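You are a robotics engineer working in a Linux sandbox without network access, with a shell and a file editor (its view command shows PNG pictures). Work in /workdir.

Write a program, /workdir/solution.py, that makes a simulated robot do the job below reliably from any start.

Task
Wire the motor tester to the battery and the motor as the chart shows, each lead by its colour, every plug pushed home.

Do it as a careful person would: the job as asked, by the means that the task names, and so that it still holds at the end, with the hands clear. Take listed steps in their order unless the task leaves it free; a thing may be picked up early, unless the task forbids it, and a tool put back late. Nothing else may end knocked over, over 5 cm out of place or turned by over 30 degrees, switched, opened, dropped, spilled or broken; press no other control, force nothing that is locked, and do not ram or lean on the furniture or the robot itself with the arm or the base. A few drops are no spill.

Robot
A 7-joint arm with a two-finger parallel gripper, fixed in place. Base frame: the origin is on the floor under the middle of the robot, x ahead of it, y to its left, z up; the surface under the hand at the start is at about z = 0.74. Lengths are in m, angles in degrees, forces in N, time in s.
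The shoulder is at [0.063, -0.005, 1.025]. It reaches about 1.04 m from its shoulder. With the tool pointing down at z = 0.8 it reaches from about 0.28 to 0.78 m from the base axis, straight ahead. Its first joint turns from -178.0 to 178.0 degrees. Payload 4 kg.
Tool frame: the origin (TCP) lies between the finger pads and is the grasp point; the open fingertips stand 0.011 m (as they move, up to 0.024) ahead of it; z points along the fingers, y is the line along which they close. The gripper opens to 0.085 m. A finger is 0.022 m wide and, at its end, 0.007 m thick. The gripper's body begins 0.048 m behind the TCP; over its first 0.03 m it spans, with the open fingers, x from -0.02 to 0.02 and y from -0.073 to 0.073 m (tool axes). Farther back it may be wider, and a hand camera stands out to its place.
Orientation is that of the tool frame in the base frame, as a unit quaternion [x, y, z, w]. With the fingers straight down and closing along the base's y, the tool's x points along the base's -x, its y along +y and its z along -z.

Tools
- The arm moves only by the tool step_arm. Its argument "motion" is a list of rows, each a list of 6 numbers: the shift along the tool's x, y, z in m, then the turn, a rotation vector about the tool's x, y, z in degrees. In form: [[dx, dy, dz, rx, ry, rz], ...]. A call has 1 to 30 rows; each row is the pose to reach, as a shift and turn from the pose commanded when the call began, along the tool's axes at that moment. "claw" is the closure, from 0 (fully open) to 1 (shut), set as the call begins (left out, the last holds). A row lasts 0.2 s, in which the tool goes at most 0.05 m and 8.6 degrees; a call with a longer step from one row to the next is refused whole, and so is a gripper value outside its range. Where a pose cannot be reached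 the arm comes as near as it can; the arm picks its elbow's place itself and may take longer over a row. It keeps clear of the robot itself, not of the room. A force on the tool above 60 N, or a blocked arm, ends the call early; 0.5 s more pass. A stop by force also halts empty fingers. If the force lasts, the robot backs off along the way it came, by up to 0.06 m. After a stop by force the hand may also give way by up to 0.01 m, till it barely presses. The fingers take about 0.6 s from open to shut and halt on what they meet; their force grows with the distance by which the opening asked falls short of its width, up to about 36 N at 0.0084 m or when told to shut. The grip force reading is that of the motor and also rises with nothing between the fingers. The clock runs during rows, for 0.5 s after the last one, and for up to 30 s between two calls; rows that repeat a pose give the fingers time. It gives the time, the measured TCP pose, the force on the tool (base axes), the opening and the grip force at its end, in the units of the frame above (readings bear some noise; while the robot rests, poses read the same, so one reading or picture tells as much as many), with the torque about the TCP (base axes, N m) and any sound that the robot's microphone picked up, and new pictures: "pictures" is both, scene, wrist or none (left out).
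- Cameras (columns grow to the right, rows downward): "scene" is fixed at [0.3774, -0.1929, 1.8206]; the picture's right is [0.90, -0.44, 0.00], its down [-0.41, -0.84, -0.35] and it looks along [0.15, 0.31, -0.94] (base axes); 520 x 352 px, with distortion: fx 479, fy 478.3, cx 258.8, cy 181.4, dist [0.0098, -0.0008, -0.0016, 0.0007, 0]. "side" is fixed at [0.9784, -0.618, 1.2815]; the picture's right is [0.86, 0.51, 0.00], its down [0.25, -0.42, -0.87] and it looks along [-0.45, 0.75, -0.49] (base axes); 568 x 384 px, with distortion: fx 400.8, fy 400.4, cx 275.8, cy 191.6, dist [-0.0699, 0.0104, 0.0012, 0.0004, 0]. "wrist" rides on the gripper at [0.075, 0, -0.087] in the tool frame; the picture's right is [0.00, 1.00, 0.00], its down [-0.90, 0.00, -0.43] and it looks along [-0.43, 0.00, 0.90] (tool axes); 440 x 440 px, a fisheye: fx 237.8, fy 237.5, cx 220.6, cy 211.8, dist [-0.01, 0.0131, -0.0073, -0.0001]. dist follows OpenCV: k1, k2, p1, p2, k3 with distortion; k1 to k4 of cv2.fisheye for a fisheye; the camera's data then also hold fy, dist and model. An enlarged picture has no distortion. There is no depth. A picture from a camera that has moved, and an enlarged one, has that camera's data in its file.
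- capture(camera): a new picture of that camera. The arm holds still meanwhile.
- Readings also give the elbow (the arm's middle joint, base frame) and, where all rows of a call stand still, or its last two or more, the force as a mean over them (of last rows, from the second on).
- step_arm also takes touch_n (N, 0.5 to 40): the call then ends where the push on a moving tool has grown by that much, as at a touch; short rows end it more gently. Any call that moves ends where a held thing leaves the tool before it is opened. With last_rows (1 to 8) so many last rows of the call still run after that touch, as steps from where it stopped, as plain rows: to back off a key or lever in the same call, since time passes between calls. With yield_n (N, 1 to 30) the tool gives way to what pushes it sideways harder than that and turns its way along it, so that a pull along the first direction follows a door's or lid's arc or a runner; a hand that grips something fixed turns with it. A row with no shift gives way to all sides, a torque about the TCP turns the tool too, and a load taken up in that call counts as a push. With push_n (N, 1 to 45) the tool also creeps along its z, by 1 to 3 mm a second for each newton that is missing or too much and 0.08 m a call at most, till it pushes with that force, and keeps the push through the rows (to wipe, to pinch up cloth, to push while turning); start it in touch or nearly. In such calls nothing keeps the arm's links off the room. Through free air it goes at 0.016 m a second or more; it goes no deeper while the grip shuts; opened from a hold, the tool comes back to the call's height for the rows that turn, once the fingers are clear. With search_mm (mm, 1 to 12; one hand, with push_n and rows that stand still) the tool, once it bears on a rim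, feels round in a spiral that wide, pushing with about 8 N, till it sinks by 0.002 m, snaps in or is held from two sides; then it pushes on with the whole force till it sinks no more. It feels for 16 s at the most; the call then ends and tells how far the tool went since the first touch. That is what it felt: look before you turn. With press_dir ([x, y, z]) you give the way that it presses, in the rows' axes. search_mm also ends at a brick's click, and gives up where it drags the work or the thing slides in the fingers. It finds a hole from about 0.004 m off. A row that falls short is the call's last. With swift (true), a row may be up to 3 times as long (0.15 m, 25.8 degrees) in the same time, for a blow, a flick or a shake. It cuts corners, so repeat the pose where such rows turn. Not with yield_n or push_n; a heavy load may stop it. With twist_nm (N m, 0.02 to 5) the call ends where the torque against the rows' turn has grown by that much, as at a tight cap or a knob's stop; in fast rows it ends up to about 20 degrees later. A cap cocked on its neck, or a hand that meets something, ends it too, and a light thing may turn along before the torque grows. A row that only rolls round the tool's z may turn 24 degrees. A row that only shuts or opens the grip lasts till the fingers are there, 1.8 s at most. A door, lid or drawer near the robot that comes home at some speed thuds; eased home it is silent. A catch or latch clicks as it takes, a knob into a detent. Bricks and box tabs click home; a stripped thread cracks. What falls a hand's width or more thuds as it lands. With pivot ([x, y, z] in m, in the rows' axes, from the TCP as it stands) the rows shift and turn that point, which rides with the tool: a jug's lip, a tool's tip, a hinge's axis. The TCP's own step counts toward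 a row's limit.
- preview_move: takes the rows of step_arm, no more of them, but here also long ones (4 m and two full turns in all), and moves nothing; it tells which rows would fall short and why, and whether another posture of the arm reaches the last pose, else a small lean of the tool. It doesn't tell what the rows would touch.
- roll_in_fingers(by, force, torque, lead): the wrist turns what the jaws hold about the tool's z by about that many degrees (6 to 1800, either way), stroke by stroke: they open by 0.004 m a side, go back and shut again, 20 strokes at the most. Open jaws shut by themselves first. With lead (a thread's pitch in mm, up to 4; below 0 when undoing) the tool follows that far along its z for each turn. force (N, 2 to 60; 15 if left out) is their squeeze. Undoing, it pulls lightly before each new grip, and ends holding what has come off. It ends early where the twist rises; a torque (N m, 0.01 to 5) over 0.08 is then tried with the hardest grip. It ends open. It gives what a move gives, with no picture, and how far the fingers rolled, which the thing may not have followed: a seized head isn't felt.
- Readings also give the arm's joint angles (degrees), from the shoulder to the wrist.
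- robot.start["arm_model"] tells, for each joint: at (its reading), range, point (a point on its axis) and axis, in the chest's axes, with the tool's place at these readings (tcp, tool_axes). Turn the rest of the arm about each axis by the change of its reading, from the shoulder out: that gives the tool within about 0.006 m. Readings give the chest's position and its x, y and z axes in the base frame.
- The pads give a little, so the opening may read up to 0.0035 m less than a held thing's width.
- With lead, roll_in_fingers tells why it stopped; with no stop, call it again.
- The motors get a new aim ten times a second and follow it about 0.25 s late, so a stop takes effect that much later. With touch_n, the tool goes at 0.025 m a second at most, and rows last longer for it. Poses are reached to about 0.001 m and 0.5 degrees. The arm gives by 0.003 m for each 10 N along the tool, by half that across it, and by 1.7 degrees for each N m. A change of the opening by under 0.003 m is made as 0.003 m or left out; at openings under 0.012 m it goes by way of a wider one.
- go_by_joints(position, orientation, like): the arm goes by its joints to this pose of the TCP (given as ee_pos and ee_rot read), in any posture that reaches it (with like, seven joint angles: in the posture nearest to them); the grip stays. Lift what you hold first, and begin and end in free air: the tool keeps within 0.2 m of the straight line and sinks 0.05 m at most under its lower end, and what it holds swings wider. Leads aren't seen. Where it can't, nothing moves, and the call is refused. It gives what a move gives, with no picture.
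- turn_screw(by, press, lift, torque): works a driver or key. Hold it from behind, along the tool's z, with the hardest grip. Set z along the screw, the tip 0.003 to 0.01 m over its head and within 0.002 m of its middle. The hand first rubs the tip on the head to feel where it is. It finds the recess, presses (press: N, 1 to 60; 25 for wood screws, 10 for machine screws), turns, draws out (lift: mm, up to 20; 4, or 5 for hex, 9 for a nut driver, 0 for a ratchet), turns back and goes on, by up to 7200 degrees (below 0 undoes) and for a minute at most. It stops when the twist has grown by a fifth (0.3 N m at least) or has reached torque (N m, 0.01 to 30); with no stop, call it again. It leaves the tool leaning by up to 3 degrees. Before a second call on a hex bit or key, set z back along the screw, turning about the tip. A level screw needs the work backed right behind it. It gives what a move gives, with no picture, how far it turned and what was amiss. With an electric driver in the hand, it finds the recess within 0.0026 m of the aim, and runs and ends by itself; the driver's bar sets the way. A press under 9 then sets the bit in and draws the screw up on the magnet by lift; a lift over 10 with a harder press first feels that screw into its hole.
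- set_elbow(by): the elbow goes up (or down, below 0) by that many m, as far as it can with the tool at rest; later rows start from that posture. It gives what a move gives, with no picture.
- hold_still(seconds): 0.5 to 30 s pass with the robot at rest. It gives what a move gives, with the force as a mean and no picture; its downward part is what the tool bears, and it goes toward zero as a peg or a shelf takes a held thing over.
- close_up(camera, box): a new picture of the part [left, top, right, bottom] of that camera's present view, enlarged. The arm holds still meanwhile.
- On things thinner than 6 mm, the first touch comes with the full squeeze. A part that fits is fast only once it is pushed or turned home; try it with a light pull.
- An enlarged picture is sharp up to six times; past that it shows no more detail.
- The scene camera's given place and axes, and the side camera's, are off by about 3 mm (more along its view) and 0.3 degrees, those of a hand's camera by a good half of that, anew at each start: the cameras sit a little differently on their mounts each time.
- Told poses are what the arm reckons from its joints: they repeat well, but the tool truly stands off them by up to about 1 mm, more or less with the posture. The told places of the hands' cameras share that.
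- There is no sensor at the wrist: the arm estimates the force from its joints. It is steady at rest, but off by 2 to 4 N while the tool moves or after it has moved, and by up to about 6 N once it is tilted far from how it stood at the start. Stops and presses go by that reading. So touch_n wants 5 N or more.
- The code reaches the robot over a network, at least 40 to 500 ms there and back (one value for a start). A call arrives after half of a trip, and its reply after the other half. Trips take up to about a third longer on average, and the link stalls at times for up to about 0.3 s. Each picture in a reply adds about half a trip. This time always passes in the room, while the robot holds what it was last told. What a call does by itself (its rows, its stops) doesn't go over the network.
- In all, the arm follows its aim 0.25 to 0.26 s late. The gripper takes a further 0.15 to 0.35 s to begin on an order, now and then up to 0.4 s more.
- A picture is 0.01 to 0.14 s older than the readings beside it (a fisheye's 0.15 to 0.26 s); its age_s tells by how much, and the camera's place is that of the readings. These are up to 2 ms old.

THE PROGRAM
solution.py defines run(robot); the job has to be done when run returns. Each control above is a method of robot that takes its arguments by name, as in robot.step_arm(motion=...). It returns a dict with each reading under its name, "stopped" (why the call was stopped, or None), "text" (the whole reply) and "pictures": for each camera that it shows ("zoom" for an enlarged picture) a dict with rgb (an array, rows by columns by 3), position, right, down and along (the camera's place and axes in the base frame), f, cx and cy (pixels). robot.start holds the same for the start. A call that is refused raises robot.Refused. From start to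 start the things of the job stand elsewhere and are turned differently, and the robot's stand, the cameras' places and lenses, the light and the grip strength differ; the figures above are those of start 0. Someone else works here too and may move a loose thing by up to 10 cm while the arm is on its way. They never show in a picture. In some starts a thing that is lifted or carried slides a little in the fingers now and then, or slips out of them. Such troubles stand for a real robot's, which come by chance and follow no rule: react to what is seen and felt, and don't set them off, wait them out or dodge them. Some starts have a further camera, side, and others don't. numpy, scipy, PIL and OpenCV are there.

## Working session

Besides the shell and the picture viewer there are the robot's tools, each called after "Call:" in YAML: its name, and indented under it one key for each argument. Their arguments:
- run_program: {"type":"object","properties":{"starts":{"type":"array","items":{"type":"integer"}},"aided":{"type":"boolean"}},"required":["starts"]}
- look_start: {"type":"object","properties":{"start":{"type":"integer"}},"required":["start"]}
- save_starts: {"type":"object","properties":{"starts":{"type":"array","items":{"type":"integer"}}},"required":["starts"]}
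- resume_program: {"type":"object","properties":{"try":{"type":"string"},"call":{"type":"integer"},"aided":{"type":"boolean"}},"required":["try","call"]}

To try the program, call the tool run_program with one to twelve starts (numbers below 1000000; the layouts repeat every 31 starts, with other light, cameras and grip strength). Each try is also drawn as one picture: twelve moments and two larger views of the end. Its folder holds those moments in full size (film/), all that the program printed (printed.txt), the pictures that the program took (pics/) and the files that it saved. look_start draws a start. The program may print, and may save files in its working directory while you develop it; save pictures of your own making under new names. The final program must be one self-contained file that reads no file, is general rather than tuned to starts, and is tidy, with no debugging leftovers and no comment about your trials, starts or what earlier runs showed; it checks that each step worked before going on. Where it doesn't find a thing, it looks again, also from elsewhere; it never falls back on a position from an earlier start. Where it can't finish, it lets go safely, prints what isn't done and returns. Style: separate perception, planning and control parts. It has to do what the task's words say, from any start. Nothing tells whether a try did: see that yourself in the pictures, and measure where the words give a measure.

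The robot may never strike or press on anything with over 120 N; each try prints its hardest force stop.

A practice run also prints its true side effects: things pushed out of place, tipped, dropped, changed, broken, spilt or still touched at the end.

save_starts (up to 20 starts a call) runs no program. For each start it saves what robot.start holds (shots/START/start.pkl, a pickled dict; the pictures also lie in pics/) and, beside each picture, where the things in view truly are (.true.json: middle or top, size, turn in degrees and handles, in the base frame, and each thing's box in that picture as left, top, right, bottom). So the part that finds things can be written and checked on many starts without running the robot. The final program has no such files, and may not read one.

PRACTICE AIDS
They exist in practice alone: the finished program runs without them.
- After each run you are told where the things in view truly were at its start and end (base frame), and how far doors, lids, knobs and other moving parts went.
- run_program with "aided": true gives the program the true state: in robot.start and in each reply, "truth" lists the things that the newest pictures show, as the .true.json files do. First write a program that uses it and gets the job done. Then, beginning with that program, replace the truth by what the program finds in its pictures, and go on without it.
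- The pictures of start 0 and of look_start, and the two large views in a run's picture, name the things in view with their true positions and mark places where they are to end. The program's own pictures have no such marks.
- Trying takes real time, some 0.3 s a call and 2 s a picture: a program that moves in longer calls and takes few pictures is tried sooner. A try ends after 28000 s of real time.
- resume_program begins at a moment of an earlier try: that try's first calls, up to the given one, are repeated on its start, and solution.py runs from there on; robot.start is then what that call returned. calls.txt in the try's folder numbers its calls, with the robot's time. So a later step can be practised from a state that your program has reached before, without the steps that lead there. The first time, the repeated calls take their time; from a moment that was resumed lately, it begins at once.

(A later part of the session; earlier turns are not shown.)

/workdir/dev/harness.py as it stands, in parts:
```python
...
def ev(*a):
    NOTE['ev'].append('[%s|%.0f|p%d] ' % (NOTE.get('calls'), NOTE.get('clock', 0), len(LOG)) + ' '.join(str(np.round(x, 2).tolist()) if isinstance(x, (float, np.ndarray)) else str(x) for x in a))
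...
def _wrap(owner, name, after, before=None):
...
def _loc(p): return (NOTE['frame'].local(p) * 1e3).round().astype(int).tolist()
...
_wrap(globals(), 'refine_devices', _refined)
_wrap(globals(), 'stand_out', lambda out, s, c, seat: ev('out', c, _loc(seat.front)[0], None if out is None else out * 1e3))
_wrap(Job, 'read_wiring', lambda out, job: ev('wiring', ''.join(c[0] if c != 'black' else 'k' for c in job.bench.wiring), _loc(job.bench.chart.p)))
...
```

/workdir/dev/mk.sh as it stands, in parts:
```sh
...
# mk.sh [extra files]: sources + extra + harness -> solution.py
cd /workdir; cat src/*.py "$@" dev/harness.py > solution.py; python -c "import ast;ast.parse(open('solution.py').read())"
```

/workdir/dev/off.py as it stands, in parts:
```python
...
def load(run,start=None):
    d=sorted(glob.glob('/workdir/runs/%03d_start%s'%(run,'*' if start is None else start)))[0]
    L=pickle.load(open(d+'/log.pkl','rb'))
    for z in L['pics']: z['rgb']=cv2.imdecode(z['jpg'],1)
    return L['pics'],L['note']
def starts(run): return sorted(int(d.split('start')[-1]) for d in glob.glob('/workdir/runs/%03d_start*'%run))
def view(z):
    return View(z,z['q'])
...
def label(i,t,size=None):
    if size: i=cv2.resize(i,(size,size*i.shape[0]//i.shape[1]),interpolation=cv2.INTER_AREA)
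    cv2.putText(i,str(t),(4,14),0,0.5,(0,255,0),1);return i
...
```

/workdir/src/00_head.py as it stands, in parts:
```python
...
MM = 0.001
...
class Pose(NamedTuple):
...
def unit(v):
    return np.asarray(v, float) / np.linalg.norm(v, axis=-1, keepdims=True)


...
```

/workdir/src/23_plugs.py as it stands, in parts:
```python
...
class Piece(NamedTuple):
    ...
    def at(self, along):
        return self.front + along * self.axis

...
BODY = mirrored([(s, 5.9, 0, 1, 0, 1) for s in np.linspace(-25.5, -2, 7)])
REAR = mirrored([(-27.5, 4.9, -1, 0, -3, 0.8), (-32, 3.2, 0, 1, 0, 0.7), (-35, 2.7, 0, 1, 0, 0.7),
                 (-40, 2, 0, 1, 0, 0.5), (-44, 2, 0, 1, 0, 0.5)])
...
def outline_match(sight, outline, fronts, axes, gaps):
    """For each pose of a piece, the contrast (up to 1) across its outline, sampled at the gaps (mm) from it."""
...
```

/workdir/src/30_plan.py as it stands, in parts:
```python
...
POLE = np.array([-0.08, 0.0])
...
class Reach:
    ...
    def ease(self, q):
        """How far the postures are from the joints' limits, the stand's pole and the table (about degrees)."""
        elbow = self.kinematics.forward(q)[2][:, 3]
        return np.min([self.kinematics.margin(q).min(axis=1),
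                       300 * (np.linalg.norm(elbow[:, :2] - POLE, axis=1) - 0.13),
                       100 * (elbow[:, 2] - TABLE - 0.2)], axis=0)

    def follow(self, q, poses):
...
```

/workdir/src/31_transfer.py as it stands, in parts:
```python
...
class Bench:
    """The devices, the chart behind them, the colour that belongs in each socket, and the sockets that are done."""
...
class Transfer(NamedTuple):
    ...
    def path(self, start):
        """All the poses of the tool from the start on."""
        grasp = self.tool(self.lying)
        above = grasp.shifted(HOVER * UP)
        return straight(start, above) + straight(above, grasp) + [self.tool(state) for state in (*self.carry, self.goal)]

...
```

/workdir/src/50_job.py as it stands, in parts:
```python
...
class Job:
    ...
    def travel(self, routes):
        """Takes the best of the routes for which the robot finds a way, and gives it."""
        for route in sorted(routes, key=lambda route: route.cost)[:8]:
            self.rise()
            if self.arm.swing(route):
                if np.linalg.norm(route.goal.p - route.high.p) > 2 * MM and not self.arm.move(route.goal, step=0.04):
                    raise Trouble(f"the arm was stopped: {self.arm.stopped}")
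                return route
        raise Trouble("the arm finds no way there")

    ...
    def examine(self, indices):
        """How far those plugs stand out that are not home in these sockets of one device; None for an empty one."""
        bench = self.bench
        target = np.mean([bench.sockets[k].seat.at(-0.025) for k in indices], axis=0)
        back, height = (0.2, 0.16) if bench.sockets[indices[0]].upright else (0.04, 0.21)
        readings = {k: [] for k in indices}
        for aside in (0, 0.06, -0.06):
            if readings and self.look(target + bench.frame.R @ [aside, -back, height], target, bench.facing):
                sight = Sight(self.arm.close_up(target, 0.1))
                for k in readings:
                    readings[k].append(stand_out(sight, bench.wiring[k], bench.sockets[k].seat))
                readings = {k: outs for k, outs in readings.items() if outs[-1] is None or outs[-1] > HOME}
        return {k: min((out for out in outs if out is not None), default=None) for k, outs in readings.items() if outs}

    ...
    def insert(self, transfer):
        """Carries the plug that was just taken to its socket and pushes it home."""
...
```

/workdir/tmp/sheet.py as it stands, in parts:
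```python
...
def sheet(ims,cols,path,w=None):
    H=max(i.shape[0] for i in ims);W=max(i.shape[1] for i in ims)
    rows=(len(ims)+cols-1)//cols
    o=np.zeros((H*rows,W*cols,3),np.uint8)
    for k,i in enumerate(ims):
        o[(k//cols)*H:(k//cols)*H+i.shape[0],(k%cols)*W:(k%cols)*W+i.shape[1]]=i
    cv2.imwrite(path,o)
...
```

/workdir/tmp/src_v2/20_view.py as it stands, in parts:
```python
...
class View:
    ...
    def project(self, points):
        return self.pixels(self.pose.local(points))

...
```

```bash
cd /workdir && python -m dev.sum 25 '*' 30; cut -c1-190 runs/025_start5/ev.txt
```

```text
025_start5 attempts 12 drags 2 snaps 10
    red 0 [446|898|p150] out black -164 -2.5
025_start6 attempts 14 drags 4 snaps 10
    orange 6 [422|727|p161] push 4 tip [-0.58, -0.66, 2.48] ang 3.7 heard: snap |  w 11.6 [38, 55, 19, 68, -22, 54, 30]
    red 0 [562|983|p194] out black -164 -1.25
025_start23 attempts 15 drags 4 snaps 10
    yellow 5 [83|128|p35] REFUSED go_by_joints it found no way there; nothing moved [-56, 34, -109, 106, 32, 87, -59] [-21, 11, -42, 116, -129, -70, 62]
    yellow 5 [110|188|p45] REFUSED go_by_joints it found no way there; nothing moved [95, 30, 117, 109, 154, -86, -152] [31, 8, 56, 104, -7, 71, -39]
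    yellow 5 [110|188|p45] REFUSED go_by_joints it found no way there; nothing moved [95, 30, 117, 109, 154, -86, -152] [52, 27, 99, 106, -27, 80, -10]
    yellow 5 [110|188|p45] REFUSED go_by_joints it found no way there; nothing moved [95, 30, 117, 109, 154, -86, -152] [32, 7, 55, 105, -6, 71, -38]
    yellow 5 [110|188|p45] REFUSED go_by_joints it found no way there; nothing moved [95, 30, 117, 109, 154, -86, -152] [-71, 16, -66, 101, 15, 73, -65]
    red 2 [367|699|p121] push 4 tip [3.33, -0.43, -1.81] ang 1.9 heard: snap |  w 11.6 [-47, 57, -67, 110, 71, 55, -53]
    black 1 [413|772|p133] STOP step_arm stopped in row 4: the held thing left the tool; the commanded pose is now the measured one [0.4, 3.0, -0.8]
    black 1 [413|772|p133] ODD put back 0.0
    black 1 [413|772|p133] TROUBLE the carry was cut short: stopped in row 4: the held thing left the tool; the commanded pose is now the measured one
    red 0 [463|878|p145] push 4 tip [3.26, 0.24, 0.71] ang 2.6 heard: snap |  w 11.6 [20, 64, -41, 88, 80, 89, 27]
[87|149|p40] views {'tester': 2, 'battery': 4, 'motor': 2}
[87|149|p40] calib [-0.0, 0.01, 0.01, 0.01, 0.05, 0.01, -0.01] [1.8, -1.05, 0.96]
[93|161|p43] wiring rkrkbyobyo [71, 90, 0]
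[106|182|p51] survey 2 red:[-57,-96],[-392,-25] ora:[361,-247],[65,-206] yel:[-21,-198],[278,-203] blu:[72,-18],[371,-27] bla:[-82,-25],[-389,76]
[106|182|p51] == attempt blue 4
[118|195|p59] survey 2 red:[-57,-96],[-393,-25] ora:[361,-247],[65,-206] yel:[-21,-198],[278,-203] blu:[72,-18],[371,-27] bla:[-82,-25],[-389,76]
[118|195|p59] take None
[118|195|p59] drag blue [72, -18, 6]
[125|210|p61] inspect cable ([125, -23, 4] h160 p0 m0.95) was [125, -22, 2]
[129|219|p61] down err [-0.34, -0.29, -0.16]
[129|219|p61] take tilt 0 open 14 sink 4.1 cost 3 turn 0 end -110 roll 0 w 3.1 to [180, -268, 6] [33, 59, -3, 63, 3, 58, -101]
[132|237|p61] == attempt blue 4
[145|255|p69] survey 2 red:[-57,-97],[-393,-25] ora:[361,-248],[66,-207] yel:[-21,-198],[277,-203] blu:[323,-94],[115,-250] bla:[-82,-26],[-389,76]
[152|272|p71] inspect plug ([115, -250, 6] h167 p0 m0.95) was [115, -250, 6]
[156|279|p71] down err [0.35, -0.04, 0.33]
[156|279|p71] take tilt 10 open 20 sink 4.7 cost 0 turn -77 end 0 roll 0 w 11.5 to [0, 0, 34] [18, 39, -4, 114, -16, 29, 115]
[160|302|p71] push 4 tip [0.44, 0.68, 0.8] ang 1.7 heard: snap |  w 11.5 [58, 52, 25, 77, -27, 48, 18]
[162|304|p71] == attempt blue 7
[169|311|p75] survey 1 blu:[225,-127]
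[176|326|p77] inspect plug ([225, -127, 6] h0 p0 m0.94) was [225, -127, 6]
[180|334|p77] down err [0.26, -0.88, -0.12]
[180|334|p77] take tilt 10 open 20 sink 4.7 cost 6 turn 90 end 0 roll 0 w 11.5 to [184, 0, 34] [25, 50, -4, 87, 18, 42, -86]
[185|351|p77] push 4 tip [-0.28, 0.96, 0.9] ang 2.6 heard: snap |  w 11.5 [13, 59, -33, 67, 32, 55, -2]
[187|354|p77] == attempt yellow 5
[200|367|p85] survey 2 red:[-57,-97],[-393,-25] ora:[361,-248],[65,-207] yel:[-21,-198],[278,-203] bla:[-82,-26],[-389,76]
[207|384|p87] inspect plug ([-20, -198, 6] h179 p0 m0.89) was [-21, -198, 6]
[211|392|p87] down err [0.5, 0.53, -0.45]
[211|392|p87] take tilt 10 open 20 sink 4.7 cost 2 turn -89 end 0 roll 0 w 11.5 to [35, 0, 34] [40, 41, -2, 108, -17, 33, 108]
[216|412|p87] push 4 tip [0.64, 0.63, 0.47] ang 1.7 heard: snap |  w 11.5 [57, 53, 28, 77, -31, 49, 24]
[218|415|p87] == attempt yellow 8
[225|421|p91] survey 1 yel:[249,-193]
[232|437|p93] inspect plug ([249, -193, 6] h-16 p0 m0.91) was [249, -193, 6]
[236|446|p93] down err [0.1, 0.51, -0.67]
[236|446|p93] take tilt 10 open 20 sink 4.7 cost 0 turn 106 end 0 roll 0 w 11.5 to [219, 0, 34] [23, 46, -1, 96, 17, 39, -98]
[241|465|p93] push 4 tip [0.08, 0.87, 0.48] ang 1.4 heard: snap |  w 11.5 [9, 60, -34, 66, 33, 55, 1]
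[243|468|p93] == attempt orange 6
[256|482|p101] survey 2 red:[-57,-97],[-393,-25] ora:[65,-207],[361,-248] bla:[-82,-26],[-389,76]
[263|499|p103] inspect plug ([66, -207, 6] h173 p0 m0.91) was [65, -207, 6]
[267|507|p103] down err [-0.01, -0.54, 0.27]
[267|507|p103] take tilt 10 open 20 sink 4.7 cost 0 turn -83 end 0 roll 0 w 11.5 to [70, 0, 34] [27, 41, -3, 108, -15, 33, 111]
[272|527|p103] push 4 tip [0.73, 0.65, 0.5] ang 1.3 heard: snap |  w 11.5 [51, 52, 25, 77, -29, 48, 26]
[274|530|p103] == attempt orange 9
[281|536|p107] survey 1 ora:[268,-213]
[288|552|p109] inspect plug ([268, -212, 6] h-24 p0 m0.92) was [268, -213, 6]
[292|560|p109] down err [-0.05, -0.66, -0.09]
[292|560|p109] take tilt 10 open 20 sink 4.7 cost 0 turn 114 end 0 roll 0 w 11.5 to [254, 0, 34] [21, 46, 1, 96, 15, 39, -101]
[297|580|p109] push 4 tip [-0.47, 0.69, 0.58] ang 1.5 heard: snap |  w 11.5 [7, 62, -36, 62, 33, 57, 4]
[299|583|p109] == attempt red 2
[306|590|p113] survey 1 red:[-393,-25],[-57,-96] bla:[-389,76],[-84,-26]
[306|590|p113] drag black [-84, -26, 6]
[313|607|p115] inspect cable ([-358, 67, 6] h164 p0 m0.78) was [-358, 68, 2]
[317|616|p115] down err [-0.21, 0.25, -0.06]
[317|616|p115] take tilt 20 open 14 sink 4.7 cost 6 turn 0 end 74 roll 0 w 2.9 to [-470, -170, 6] [67, 78, 7, 23, -25, 69, 60]
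[320|635|p115] == attempt red 2
[339|658|p127] survey 3 red:[-57,-97],[-393,-25] bla:[-489,-178],[-201,-49]
[346|673|p129] inspect plug ([-57, -96, 6] h-12 p0 m0.92) was [-57, -97, 6]
[350|680|p129] down err [-0.38, -0.13, -0.15]
[350|680|p129] take tilt 10 open 20 sink 4.7 cost 0 turn 102 end 0 roll 0 w 11.5 to [-82, 0, 34] [60, 52, 4, 80, 7, 52, -119]
[355|697|p129] push 4 tip [-0.8, 0.8, 1.0] ang 1.6 heard: snap |  w 11.5 [42, 54, -23, 75, 27, 48, -28]
[357|700|p129] == attempt black 3
[364|706|p133] survey 1 red:[-356,-34] bla:[-198,-57],[-489,-179]
[371|720|p135] inspect plug ([-198, -57, 6] h31 p0 m0.84) was [-198, -57, 6]
[375|728|p135] down err [-0.14, -0.79, -0.19]
[375|728|p135] take tilt 10 open 20 sink 4.7 cost 0 turn 59 end 0 roll 0 w 12.0 to [-47, 0, 34] [69, 57, -2, 69, 15, 54, -92]
[379|746|p135] push 4 tip [-0.75, 1.07, 1.38] ang 2.0 heard: snap |  w 11.5 [39, 53, -23, 75, 26, 48, -23]
[381|750|p135] == attempt black 1
[388|756|p139] survey 1 bla:[-286,-153]
[395|772|p141] inspect plug ([-286, -153, 6] h-169 p0 m0.79) was [-286, -153, 6]
[399|780|p141] down err [0.06, -0.2, 0.53]
[399|780|p141] take tilt 45 open 20 sink 4.7 cost 3 turn 19 end 120 roll 0 w 12.0 to [-164, 44, 30] [41, 60, -19, 88, -42, 46, 128]
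[404|800|p141] push 4 tip [1.21, 0.57, 1.53] ang 1.7 heard: snap |  w 11.5 [89, 73, 28, 48, 21, 66, 76]
[406|804|p141] == attempt red 0
[413|814|p145] survey 1 red:[-356,-34]
[420|830|p147] inspect plug ([-355, -35, 6] h162 p0 m0.92) was [-356, -34, 6]
[424|839|p147] down err [0.22, 0.26, 0.05]
[424|839|p147] take tilt 35 open 20 sink 4.7 cost 7 turn 108 end -180 roll 0 w 11.5 to [-278, 44, 30] [59, 58, -9, 79, -45, 29, 92]
[429|856|p147] push 4 tip [0.51, -0.17, 1.17] ang 0.7 heard: snap | stopped in row 10: the arm was blocked (arm near the robot's body); the commanded pose is now the measured one w 11.5 [110
[436|878|p148] out red -82 -0.75
[436|878|p148] out black -47 -1.0
[436|878|p148] out blue 0 -0.5
[436|878|p148] out yellow 35 0.0
[436|878|p148] out orange 70 -0.75
[441|886|p149] out blue 184 -0.75
[441|886|p149] out yellow 219 -0.25
[441|886|p149] out orange 254 -0.5
[446|898|p150] out red -278 -0.75
[446|898|p150] out black -164 -2.5
```

View /workdir/runs/025_start5/film.png

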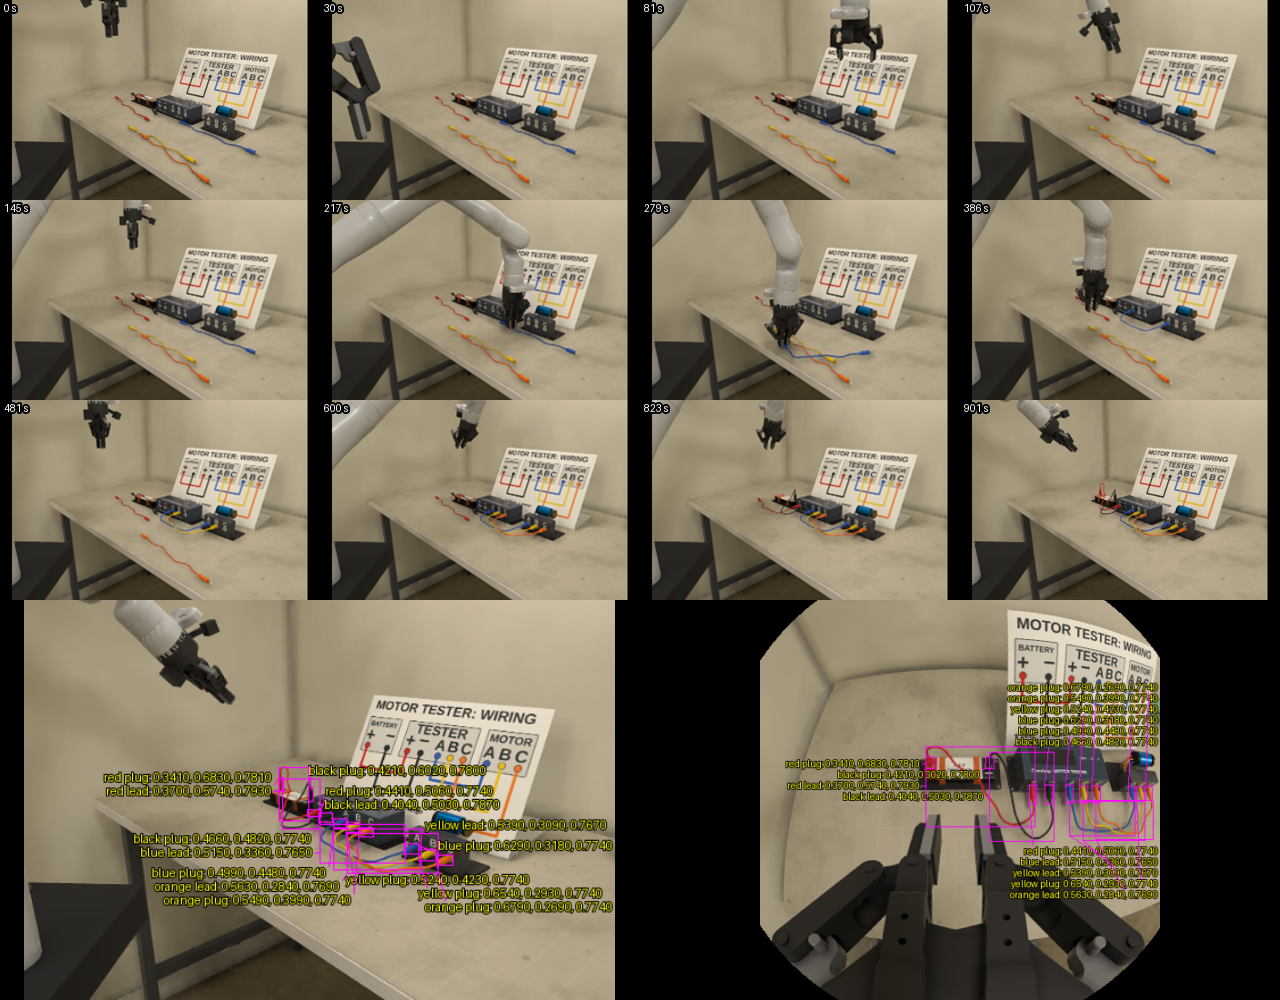

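```bash
cd /workdir && grep -h "blocked" runs/0{14,15,25}_*/ev.txt | cut -c1-300; echo; grep -h " push " runs/0{14,15,25}_*/ev.txt | grep -o '\[[-0-9, ]*\]$' | python -c "
import sys
L=sorted(eval(l) for l in sys.stdin)
print(*[l for l in L if l[0]>85 or l[0]<-60],sep='\n')"
cat > tmp/w5.py <<'E'
import sys; sys.path.insert(0,'/workdir')
from dev.off import *
from dev.t_plan import WIRING
ims=[]
run=int(sys.argv[1])
for s in (starts(run) if len(sys.argv)<3 else map(int,sys.argv[2:])):
    pics,note=load(run,s);bench=Bench({k:Pose(*v) for k,v in note['poses'].items()})
    for z in pics:
        if 'examine' in z['stack']:
            im=cv2.resize(bgr(z),None,fx=1.4,fy=1.4,interpolation=cv2.INTER_CUBIC);v=view(z)
            for so in bench.sockets:
                if np.linalg.norm(so.seat.front-z['point'])<.1:
                    for a in (0,-27.5,-36.5):
                        p=so.seat.at(a*MM);w=unit(np.cross(so.seat.axis,p-v.pose.p))
                        for sg in (-1,1): cv2.circle(im,tuple(((v.project(p+sg*w*(5.9 if a>-30 else 2.7)*MM)+.5)*1.4-.5).round().astype(int)),1,(0,255,0),-1)
            ims.append(label(im,s))
sheet(ims,3,'tmp/a.png')
E
python tmp/w5.py 25
```

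```text
[732|1146|p305] push 4 tip [-15.27, 0.69, -1.11] ang 0.3  |  the arm was blocked (arm near the robot's w 11.5
[618|864|p229] STOP step_arm stopped in row 9: the arm was blocked; the commanded pose is now the measured one [13.3, 10.0, -16.2]
[429|856|p147] push 4 tip [0.51, -0.17, 1.17] ang 0.7 heard: snap | stopped in row 10: the arm was blocked (arm near the robot's body); the commanded pose is now the measured one w 11.5 [110, 69, 51, 97, 8, -15, 114]

[-72, 68, -71, 88, 68, 66, -9]
[89, 73, 28, 48, 21, 66, 76]
[89, 74, 28, 45, 21, 69, 77]
[110, 69, 51, 97, 8, -15, 114]
```

View /workdir/tmp/a.png

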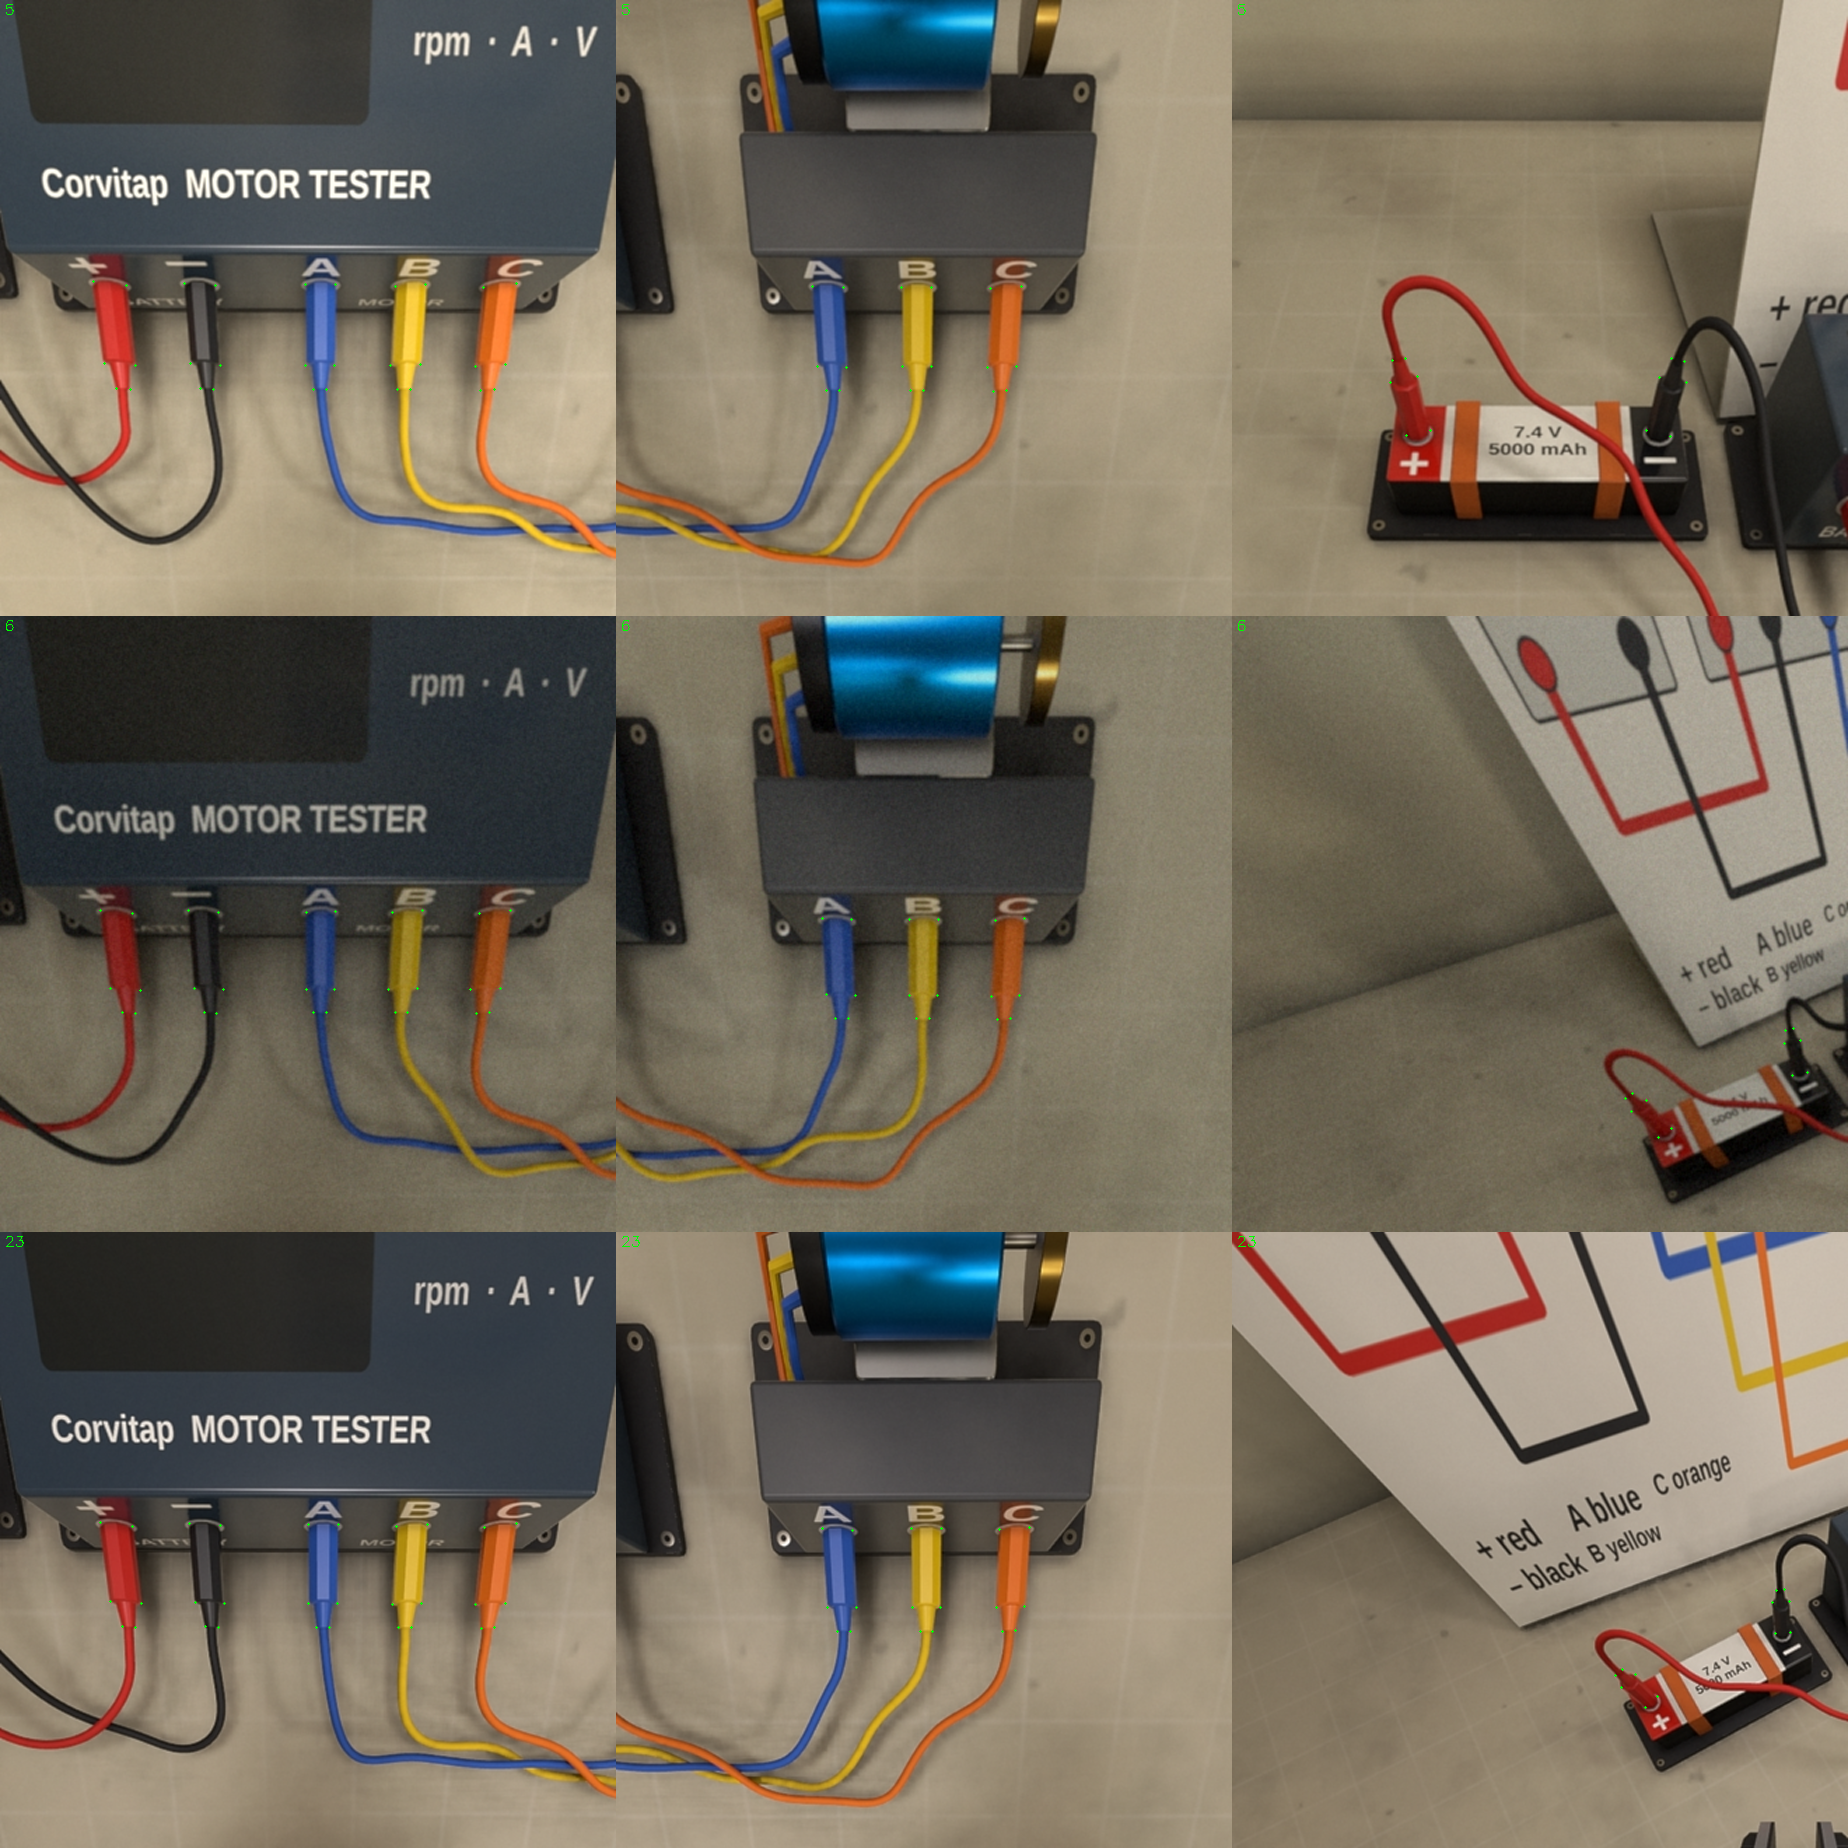

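```bash
cd /workdir && python - <<'E'
s=open('src/50_job.py').read()
s=s.replace("""        back, height = (0.2, 0.16) if bench.sockets[indices[0]].upright else (0.04, 0.21)
""","""        upright = bench.sockets[indices[0]].upright
        back, height, heading = (0.2, 0.17, None) if upright else (0.04, 0.21, bench.facing)
""")
s=s.replace("[aside, -back, height], target, bench.facing):","[aside, -back, height], target, heading):")
s=s.replace("key=lambda route: route.cost)[:8]:","key=lambda route: route.cost)[:30]:")
open('src/50_job.py','w').write(s)
s=open('src/30_plan.py').read()
s=s.replace("""                       300 * (np.linalg.norm(elbow[:, :2] - POLE, axis=1) - 0.13),
""","""                       300 * (np.linalg.norm(elbow[:, :2] - POLE, axis=1) - 0.13),
                       300 * (elbow[:, 0] - POLE[0] - 0.04),
""")
open('src/30_plan.py','w').write(s)
s=open('dev/harness.py').read()
s=s.replace("_wrap(globals(), 'stand_out', lambda out, s, c, seat: ev('out', c, _loc(seat.front)[0], None if out is None else out * 1e3))",
"""def _out(out, s, c, seat):
    m = outline_match(s, [(c, np.vstack([BODY, REAR, REAR]))], (seat.front - (out or 0) * seat.axis)[None], seat.axis[None], (0.6, 1.2, 2))[0]
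    ev('out', c, _loc(seat.front)[0], 'm', float(m), None if out is None else out * 1e3)
_wrap(globals(), 'stand_out', _out)""")
open('dev/harness.py','w').write(s)
E
dev/mk.sh
```

```text
(no output)
```

Call:
run_program:
  starts: [16,17,22,25,28,29,20,36]

```text
start 16: the program ran to its end; ended at 738 s after 408 calls; force stops 0; side effects: none; picture: runs/026_start16/film.png
truly, at the start (base frame, m): black lead middle [0.322, 0.578, 0.744]; black plug middle [0.18, 0.658, 0.746], turned -119.0 degrees; black plug middle [0.445, 0.477, 0.746], turned 35.0 degrees; red lead middle [0.329, 0.545, 0.743]; red plug middle [0.232, 0.691, 0.746], turned -149.0 degrees; red plug middle [0.433, 0.404, 0.746], turned -171.0 degrees; blue lead middle [0.634, 0.257, 0.743]; blue plug middle [0.522, 0.362, 0.746], turned -134.0 degrees; blue plug middle [0.749, 0.156, 0.746], turned 48.0 degrees; yellow lead middle [0.456, 0.208, 0.743]; yellow plug middle [0.341, 0.308, 0.746], turned -132.0 degrees; yellow plug middle [0.572, 0.108, 0.746], turned -130.0 degrees; orange lead middle [0.606, 0.16, 0.743]; orange plug middle [0.478, 0.243, 0.746], turned 56.0 degrees; orange plug middle [0.732, 0.072, 0.746], turned -128.0 degrees
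truly, at the end (base frame, m): black lead middle [0.44, 0.478, 0.807]; black plug middle [0.457, 0.567, 0.78], turned -15.0 degrees; black plug middle [0.501, 0.446, 0.774], turned 118.0 degrees; red lead middle [0.398, 0.532, 0.799]; red plug middle [0.376, 0.648, 0.78], turned 15.0 degrees; red plug middle [0.476, 0.471, 0.774], turned 2.0 degrees; blue lead middle [0.55, 0.3, 0.765]; blue plug middle [0.535, 0.413, 0.774], turned 154.0 degrees; blue plug middle [0.665, 0.283, 0.774], turned -41.0 degrees; yellow lead middle [0.573, 0.275, 0.769]; yellow plug middle [0.559, 0.388, 0.774], turned -91.0 degrees; yellow plug middle [0.689, 0.258, 0.774], turned -3.0 degrees; orange lead middle [0.598, 0.249, 0.767]; orange plug middle [0.584, 0.363, 0.774], turned 177.0 degrees; orange plug middle [0.714, 0.233, 0.774], turned -14.0 degrees; wiring chart middle [0.636, 0.634, 0.873], turned -35.0 degrees
seated 10 cpu 25

start 17: the program ran to its end; ended at 888 s after 534 calls; force stops 0; side effects: none; picture: runs/026_start17/film.png
truly, at the start (base frame, m): black lead middle [0.448, 0.374, 0.745]; black plug middle [0.366, 0.515, 0.746], turned -60.0 degrees; black plug middle [0.552, 0.242, 0.746], turned -164.0 degrees; red lead middle [0.498, 0.282, 0.743]; red plug middle [0.381, 0.412, 0.746], turned -141.0 degrees; red plug middle [0.618, 0.155, 0.746], turned 48.0 degrees; blue lead middle [0.721, 0.052, 0.743]; blue plug middle [0.586, 0.126, 0.746], turned -123.0 degrees; blue plug middle [0.858, -0.016, 0.746], turned 63.0 degrees; yellow lead middle [0.61, 0.113, 0.744]; yellow plug middle [0.474, 0.18, 0.746], turned 90.0 degrees; yellow plug middle [0.75, 0.059, 0.746], turned -129.0 degrees; orange lead middle [0.629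, -0.063, 0.743]; orange plug middle [0.501, 0.021, 0.746], turned 56.0 degrees; orange plug middle [0.754, -0.15, 0.746], turned -128.0 degrees; wiring chart middle [0.768, 0.371, 0.873], turned -44.0 degrees
truly, at the end (base frame, m): black lead middle [0.461, 0.291, 0.792]; black plug middle [0.492, 0.39, 0.78], turned -12.0 degrees; black plug middle [0.537, 0.269, 0.774], turned -41.0 degrees; red lead middle [0.42, 0.351, 0.802]; red plug middle [0.412, 0.471, 0.78], turned -151.0 degrees; red plug middle [0.512, 0.294, 0.774], turned 135.0 degrees; blue lead middle [0.586, 0.123, 0.764]; blue plug middle [0.57, 0.236, 0.774], turned 174.0 degrees; blue plug middle [0.7, 0.106, 0.774], turned 20.0 degrees; yellow lead middle [0.609, 0.099, 0.766]; yellow plug middle [0.595, 0.211, 0.774], turned 154.0 degrees; yellow plug middle [0.725, 0.081, 0.774], turned -45.0 degrees; orange lead middle [0.633, 0.072, 0.768]; orange plug middle [0.619, 0.187, 0.774], turned 144.0 degrees; orange plug middle [0.749, 0.057, 0.774], turned 106.0 degrees; wiring chart middle [0.768, 0.371, 0.873], turned -44.0 degrees
seated 10 cpu 41

start 22: the program ran to its end; ended at 972 s after 520 calls; force stops 0; side effects: none; picture: runs/026_start22/film.png
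truly, at the start (base frame, m): black lead middle [0.449, 0.306, 0.743]; black plug middle [0.32, 0.409, 0.746], turned 90.0 degrees; black plug middle [0.577, 0.202, 0.746], turned -168.0 degrees; red lead middle [0.358, 0.34, 0.743]; red plug middle [0.225, 0.454, 0.746], turned -132.0 degrees; red plug middle [0.495, 0.231, 0.746], turned 56.0 degrees; blue lead middle [0.737, 0.033, 0.743]; blue plug middle [0.645, 0.156, 0.746], turned -147.0 degrees; blue plug middle [0.833, -0.086, 0.746], turned 38.0 degrees; yellow lead middle [0.628, 0.143, 0.748]; yellow plug middle [0.528, 0.259, 0.746], turned -125.0 degrees; yellow plug middle [0.731, 0.029, 0.746], turned -135.0 degrees; orange lead middle [0.507, -0.036, 0.743]; orange plug middle [0.395, 0.069, 0.746], turned 46.0 degrees; orange plug middle [0.615, -0.144, 0.746], turned -138.0 degrees; wiring chart middle [0.679, 0.464, 0.873], turned -50.0 degrees
truly, at the end (base frame, m): black lead middle [0.48, 0.3, 0.813]; black plug middle [0.492, 0.39, 0.78], turned -15.0 degrees; black plug middle [0.537, 0.269, 0.774], turned -24.0 degrees; red lead middle [0.429, 0.353, 0.803]; red plug middle [0.412, 0.471, 0.78], turned -16.0 degrees; red plug middle [0.512, 0.294, 0.774], turned -7.0 degrees; blue lead middle [0.586, 0.122, 0.765]; blue plug middle [0.57, 0.236, 0.774], turned -44.0 degrees; blue plug middle [0.7, 0.106, 0.774], turned -45.0 degrees; yellow lead middle [0.609, 0.097, 0.772]; yellow plug middle [0.595, 0.211, 0.774], turned 135.0 degrees; yellow plug middle [0.725, 0.081, 0.774], turned 134.0 degrees; orange lead middle [0.633, 0.072, 0.771]; orange plug middle [0.619, 0.187, 0.774], turned 170.0 degrees; orange plug middle [0.749, 0.057, 0.774], turned 111.0 degrees; wiring chart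 middle [0.679, 0.464, 0.873], turned -50.0 degrees
The blue lead to the tester: the fingers shut to 7.2 mm instead of 4.0 mm.
seated 10 cpu 42

start 25: the program ran to its end; ended at 761 s after 446 calls; force stops 0; side effects: none; picture: runs/026_start25/film.png
truly, at the start (base frame, m): black lead middle [0.403, 0.351, 0.743]; black plug middle [0.264, 0.44, 0.746], turned 84.0 degrees; black plug middle [0.542, 0.262, 0.746], turned 160.0 degrees; red lead middle [0.34, 0.179, 0.743]; red plug middle [0.227, 0.313, 0.746], turned -142.0 degrees; red plug middle [0.456, 0.049, 0.746], turned 46.0 degrees; blue lead middle [0.706, 0.105, 0.743]; blue plug middle [0.598, 0.213, 0.746], turned 49.0 degrees; blue plug middle [0.817, -0.001, 0.746], turned 165.0 degrees; yellow lead middle [0.498, 0.002, 0.743]; yellow plug middle [0.421, 0.134, 0.746], turned -150.0 degrees; yellow plug middle [0.576, -0.13, 0.746], turned -147.0 degrees; orange lead middle [0.639, -0.019, 0.743]; orange plug middle [0.528, 0.087, 0.746], turned 46.0 degrees; orange plug middle [0.746, -0.127, 0.746], turned -138.0 degrees
truly, at the end (base frame, m): black lead middle [0.475, 0.301, 0.805]; black plug middle [0.492, 0.39, 0.78], turned -16.0 degrees; black plug middle [0.537, 0.269, 0.774], turned 22.0 degrees; red lead middle [0.429, 0.353, 0.803]; red plug middle [0.412, 0.471, 0.78], turned -15.0 degrees; red plug middle [0.512, 0.294, 0.774], turned 112.0 degrees; blue lead middle [0.585, 0.124, 0.765]; blue plug middle [0.57, 0.236, 0.774], turned 134.0 degrees; blue plug middle [0.7, 0.106, 0.774], turned 92.0 degrees; yellow lead middle [0.608, 0.098, 0.769]; yellow plug middle [0.595, 0.211, 0.774], turned 159.0 degrees; yellow plug middle [0.725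, 0.081, 0.774], turned 8.0 degrees; orange lead middle [0.634, 0.072, 0.767]; orange plug middle [0.619, 0.187, 0.774], turned 180.0 degrees; orange plug middle [0.749, 0.057, 0.774], turned 123.0 degrees; wiring chart middle [0.681, 0.498, 0.873], turned -50.0 degrees
seated 10 cpu 36

start 28: the program ran to its end; ended at 1013 s after 575 calls; force stops 0; side effects: none; picture: runs/026_start28/film.png
truly, at the start (base frame, m): black lead middle [0.531, 0.069, 0.744]; black plug middle [0.557, 0.231, 0.746], turned 11.0 degrees; black plug middle [0.522, -0.097, 0.746], turned 154.0 degrees; red lead middle [0.482, 0.081, 0.743]; red plug middle [0.481, 0.256, 0.746], turned 178.0 degrees; red plug middle [0.489, -0.094, 0.746], turned 6.0 degrees; blue lead middle [0.498, -0.349, 0.743]; blue plug middle [0.505, -0.196, 0.746], turned 177.0 degrees; blue plug middle [0.497, -0.502, 0.746], turned -1.0 degrees; yellow lead middle [0.404, -0.247, 0.743]; yellow plug middle [0.393, -0.094, 0.746], turned -176.0 degrees; yellow plug middle [0.416, -0.4, 0.746], turned -174.0 degrees; orange lead middle [0.431, -0.317, 0.743]; orange plug middle [0.418, -0.164, 0.746], turned 4.0 degrees; orange plug middle [0.439, -0.47, 0.746], turned -180.0 degrees
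truly, at the end (base frame, m): black lead middle [0.498, -0.016, 0.808]; black plug middle [0.574, 0.028, 0.78], turned 118.0 degrees; black plug middle [0.52, -0.089, 0.774], turned -129.0 degrees; red lead middle [0.503, 0.039, 0.809]; red plug middle [0.574, 0.142, 0.78], turned -61.0 degrees; red plug middle [0.52, -0.054, 0.774], turned -85.0 degrees; blue lead middle [0.451, -0.222, 0.769]; blue plug middle [0.52, -0.136, 0.774], turned 90.0 degrees; blue plug middle [0.52, -0.32, 0.774], turned 89.0 degrees; yellow lead middle [0.451, -0.266, 0.766]; yellow plug middle [0.52, -0.171, 0.774], turned -90.0 degrees; yellow plug middle [0.52, -0.355, 0.774], turned -90.0 degrees; orange lead middle [0.449, -0.294, 0.77]; orange plug middle [0.52, -0.206, 0.774], turned -105.0 degrees; orange plug middle [0.52, -0.389, 0.774], turned -92.0 degrees; wiring chart middle [0.764, -0.036, 0.873], turned -80.0 degrees
The blue lead to the motor: something is in the fingers' way.
The blue lead to the motor: something is in the fingers' way.
seated 10 cpu 46

start 29: the program ran to its end; ended at 1036 s after 584 calls; force stops 0; side effects: none; picture: runs/026_start29/film.png
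truly, at the start (base frame, m): black lead middle [0.532, 0.162, 0.757]; black plug middle [0.575, 0.316, 0.746], turned -122.0 degrees; black plug middle [0.495, -0.002, 0.746], turned 118.0 degrees; red lead middle [0.329, 0.069, 0.743]; red plug middle [0.343, 0.243, 0.746], turned 173.0 degrees; red plug middle [0.319, -0.106, 0.746], turned 1.0 degrees; blue lead middle [0.339, -0.146, 0.743]; blue plug middle [0.393, -0.002, 0.746], turned 159.0 degrees; blue plug middle [0.291, -0.291, 0.746], turned -19.0 degrees; yellow lead middle [0.466, -0.195, 0.743]; yellow plug middle [0.442, -0.044, 0.746], turned -172.0 degrees; yellow plug middle [0.491, -0.347, 0.746], turned -169.0 degrees; orange lead middle [0.411, -0.279, 0.743]; orange plug middle [0.434, -0.128, 0.746], turned -10.0 degrees; orange plug middle [0.383, -0.43, 0.746], turned 166.0 degrees
truly, at the end (base frame, m): black lead middle [0.482, 0.076, 0.789]; black plug middle [0.574, 0.128, 0.78], turned 30.0 degrees; black plug middle [0.52, 0.011, 0.774], turned -90.0 degrees; red lead middle [0.503, 0.146, 0.801]; red plug middle [0.574, 0.242, 0.78], turned -60.0 degrees; red plug middle [0.52, 0.046, 0.774], turned -141.0 degrees; blue lead middle [0.45, -0.126, 0.769]; blue plug middle [0.52, -0.036, 0.774], turned -131.0 degrees; blue plug middle [0.52, -0.22, 0.774], turned -75.0 degrees; yellow lead middle [0.451, -0.161, 0.764]; yellow plug middle [0.52, -0.071, 0.774], turned -128.0 degrees; yellow plug middle [0.52, -0.255, 0.774], turned -91.0 degrees; orange lead middle [0.45, -0.198, 0.77]; orange plug middle [0.52, -0.106, 0.774], turned 90.0 degrees; orange plug middle [0.52, -0.29, 0.774], turned 90.0 degrees; wiring chart middle [0.756, -0.056, 0.873], turned -81.0 degrees
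The red lead to the battery: the fingers shut to 6.7 mm instead of 4.0 mm.
seated 10 cpu 54

start 20: the program ran to its end; ended at 810 s after 467 calls; force stops 0; side effects: none; picture: runs/026_start20/film.png
truly, at the start (base frame, m): black lead middle [0.338, 0.481, 0.743]; black plug middle [0.205, 0.578, 0.746], turned 81.0 degrees; black plug middle [0.471, 0.383, 0.746], turned 157.0 degrees; red lead middle [0.281, 0.332, 0.743]; red plug middle [0.185, 0.478, 0.746], turned -149.0 degrees; red plug middle [0.38, 0.188, 0.746], turned 39.0 degrees; blue lead middle [0.628, 0.199, 0.743]; blue plug middle [0.527, 0.314, 0.746], turned -139.0 degrees; blue plug middle [0.728, 0.083, 0.746], turned 48.0 degrees; yellow lead middle [0.614, 0.114, 0.743]; yellow plug middle [0.491, 0.206, 0.746], turned -128.0 degrees; yellow plug middle [0.737, 0.023, 0.746], turned -126.0 degrees; orange lead middle [0.572, 0.251, 0.748]; orange plug middle [0.439, 0.325, 0.746], turned -121.0 degrees; orange plug middle [0.705, 0.176, 0.746], turned 55.0 degrees
truly, at the end (base frame, m): black lead middle [0.441, 0.407, 0.793]; black plug middle [0.457, 0.496, 0.78], turned -15.0 degrees; black plug middle [0.501, 0.375, 0.774], turned 104.0 degrees; red lead middle [0.394, 0.459, 0.803]; red plug middle [0.376, 0.577, 0.78], turned -14.0 degrees; red plug middle [0.476, 0.4, 0.774], turned -36.0 degrees; blue lead middle [0.552, 0.227, 0.766]; blue plug middle [0.535, 0.342, 0.774], turned -21.0 degrees; blue plug middle [0.665, 0.212, 0.774], turned -52.0 degrees; yellow lead middle [0.572, 0.205, 0.769]; yellow plug middle [0.559, 0.317, 0.774], turned 152.0 degrees; yellow plug middle [0.689, 0.187, 0.774], turned 88.0 degrees; orange lead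 middle [0.599, 0.18, 0.769]; orange plug middle [0.714, 0.163, 0.774], turned -45.0 degrees; orange plug middle [0.584, 0.293, 0.774], turned -45.0 degrees; wiring chart middle [0.658, 0.512, 0.873], turned -49.0 degrees
seated 10 cpu 34

start 36: the program ran to its end; ended at 760 s after 443 calls; force stops 0; side effects: none; picture: runs/026_start36/film.png
truly, at the start (base frame, m): black lead middle [0.361, 0.642, 0.763]; black plug middle [0.284, 0.788, 0.746], turned -144.0 degrees; black plug middle [0.432, 0.493, 0.746], turned -141.0 degrees; red lead middle [0.303, 0.57, 0.743]; red plug middle [0.21, 0.718, 0.746], turned -150.0 degrees; red plug middle [0.4, 0.425, 0.746], turned 38.0 degrees; blue lead middle [0.645, 0.281, 0.743]; blue plug middle [0.542, 0.394, 0.746], turned -138.0 degrees; blue plug middle [0.752, 0.171, 0.746], turned 44.0 degrees; yellow lead middle [0.46, 0.228, 0.743]; yellow plug middle [0.349, 0.333, 0.746], turned -150.0 degrees; yellow plug middle [0.562, 0.113, 0.746], turned 73.0 degrees; orange lead middle [0.499, 0.145, 0.743]; orange plug middle [0.405, 0.266, 0.746], turned 45.0 degrees; orange plug middle [0.589, 0.022, 0.746], turned -147.0 degrees
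truly, at the end (base frame, m): black lead middle [0.402, 0.503, 0.79]; black plug middle [0.421, 0.603, 0.78], turned 119.0 degrees; black plug middle [0.466, 0.482, 0.774], turned -45.0 degrees; red lead middle [0.37, 0.574, 0.793]; red plug middle [0.341, 0.683, 0.78], turned 45.0 degrees; red plug middle [0.441, 0.506, 0.774], turned -50.0 degrees; blue lead middle [0.514, 0.335, 0.765]; blue plug middle [0.499, 0.448, 0.774], turned -57.0 degrees; blue plug middle [0.629, 0.318, 0.774], turned 111.0 degrees; yellow lead middle [0.539, 0.309, 0.767]; yellow plug middle [0.524, 0.424, 0.774], turned -34.0 degrees; yellow plug middle [0.654, 0.293, 0.774], turned -48.0 degrees; orange lead middle [0.563, 0.284, 0.769]; orange plug middle [0.549, 0.399, 0.774], turned -154.0 degrees; orange plug middle [0.679, 0.269, 0.774], turned -23.0 degrees; wiring chart middle [0.704, 0.545, 0.873], turned -38.0 degrees
seated 10 cpu 29
```

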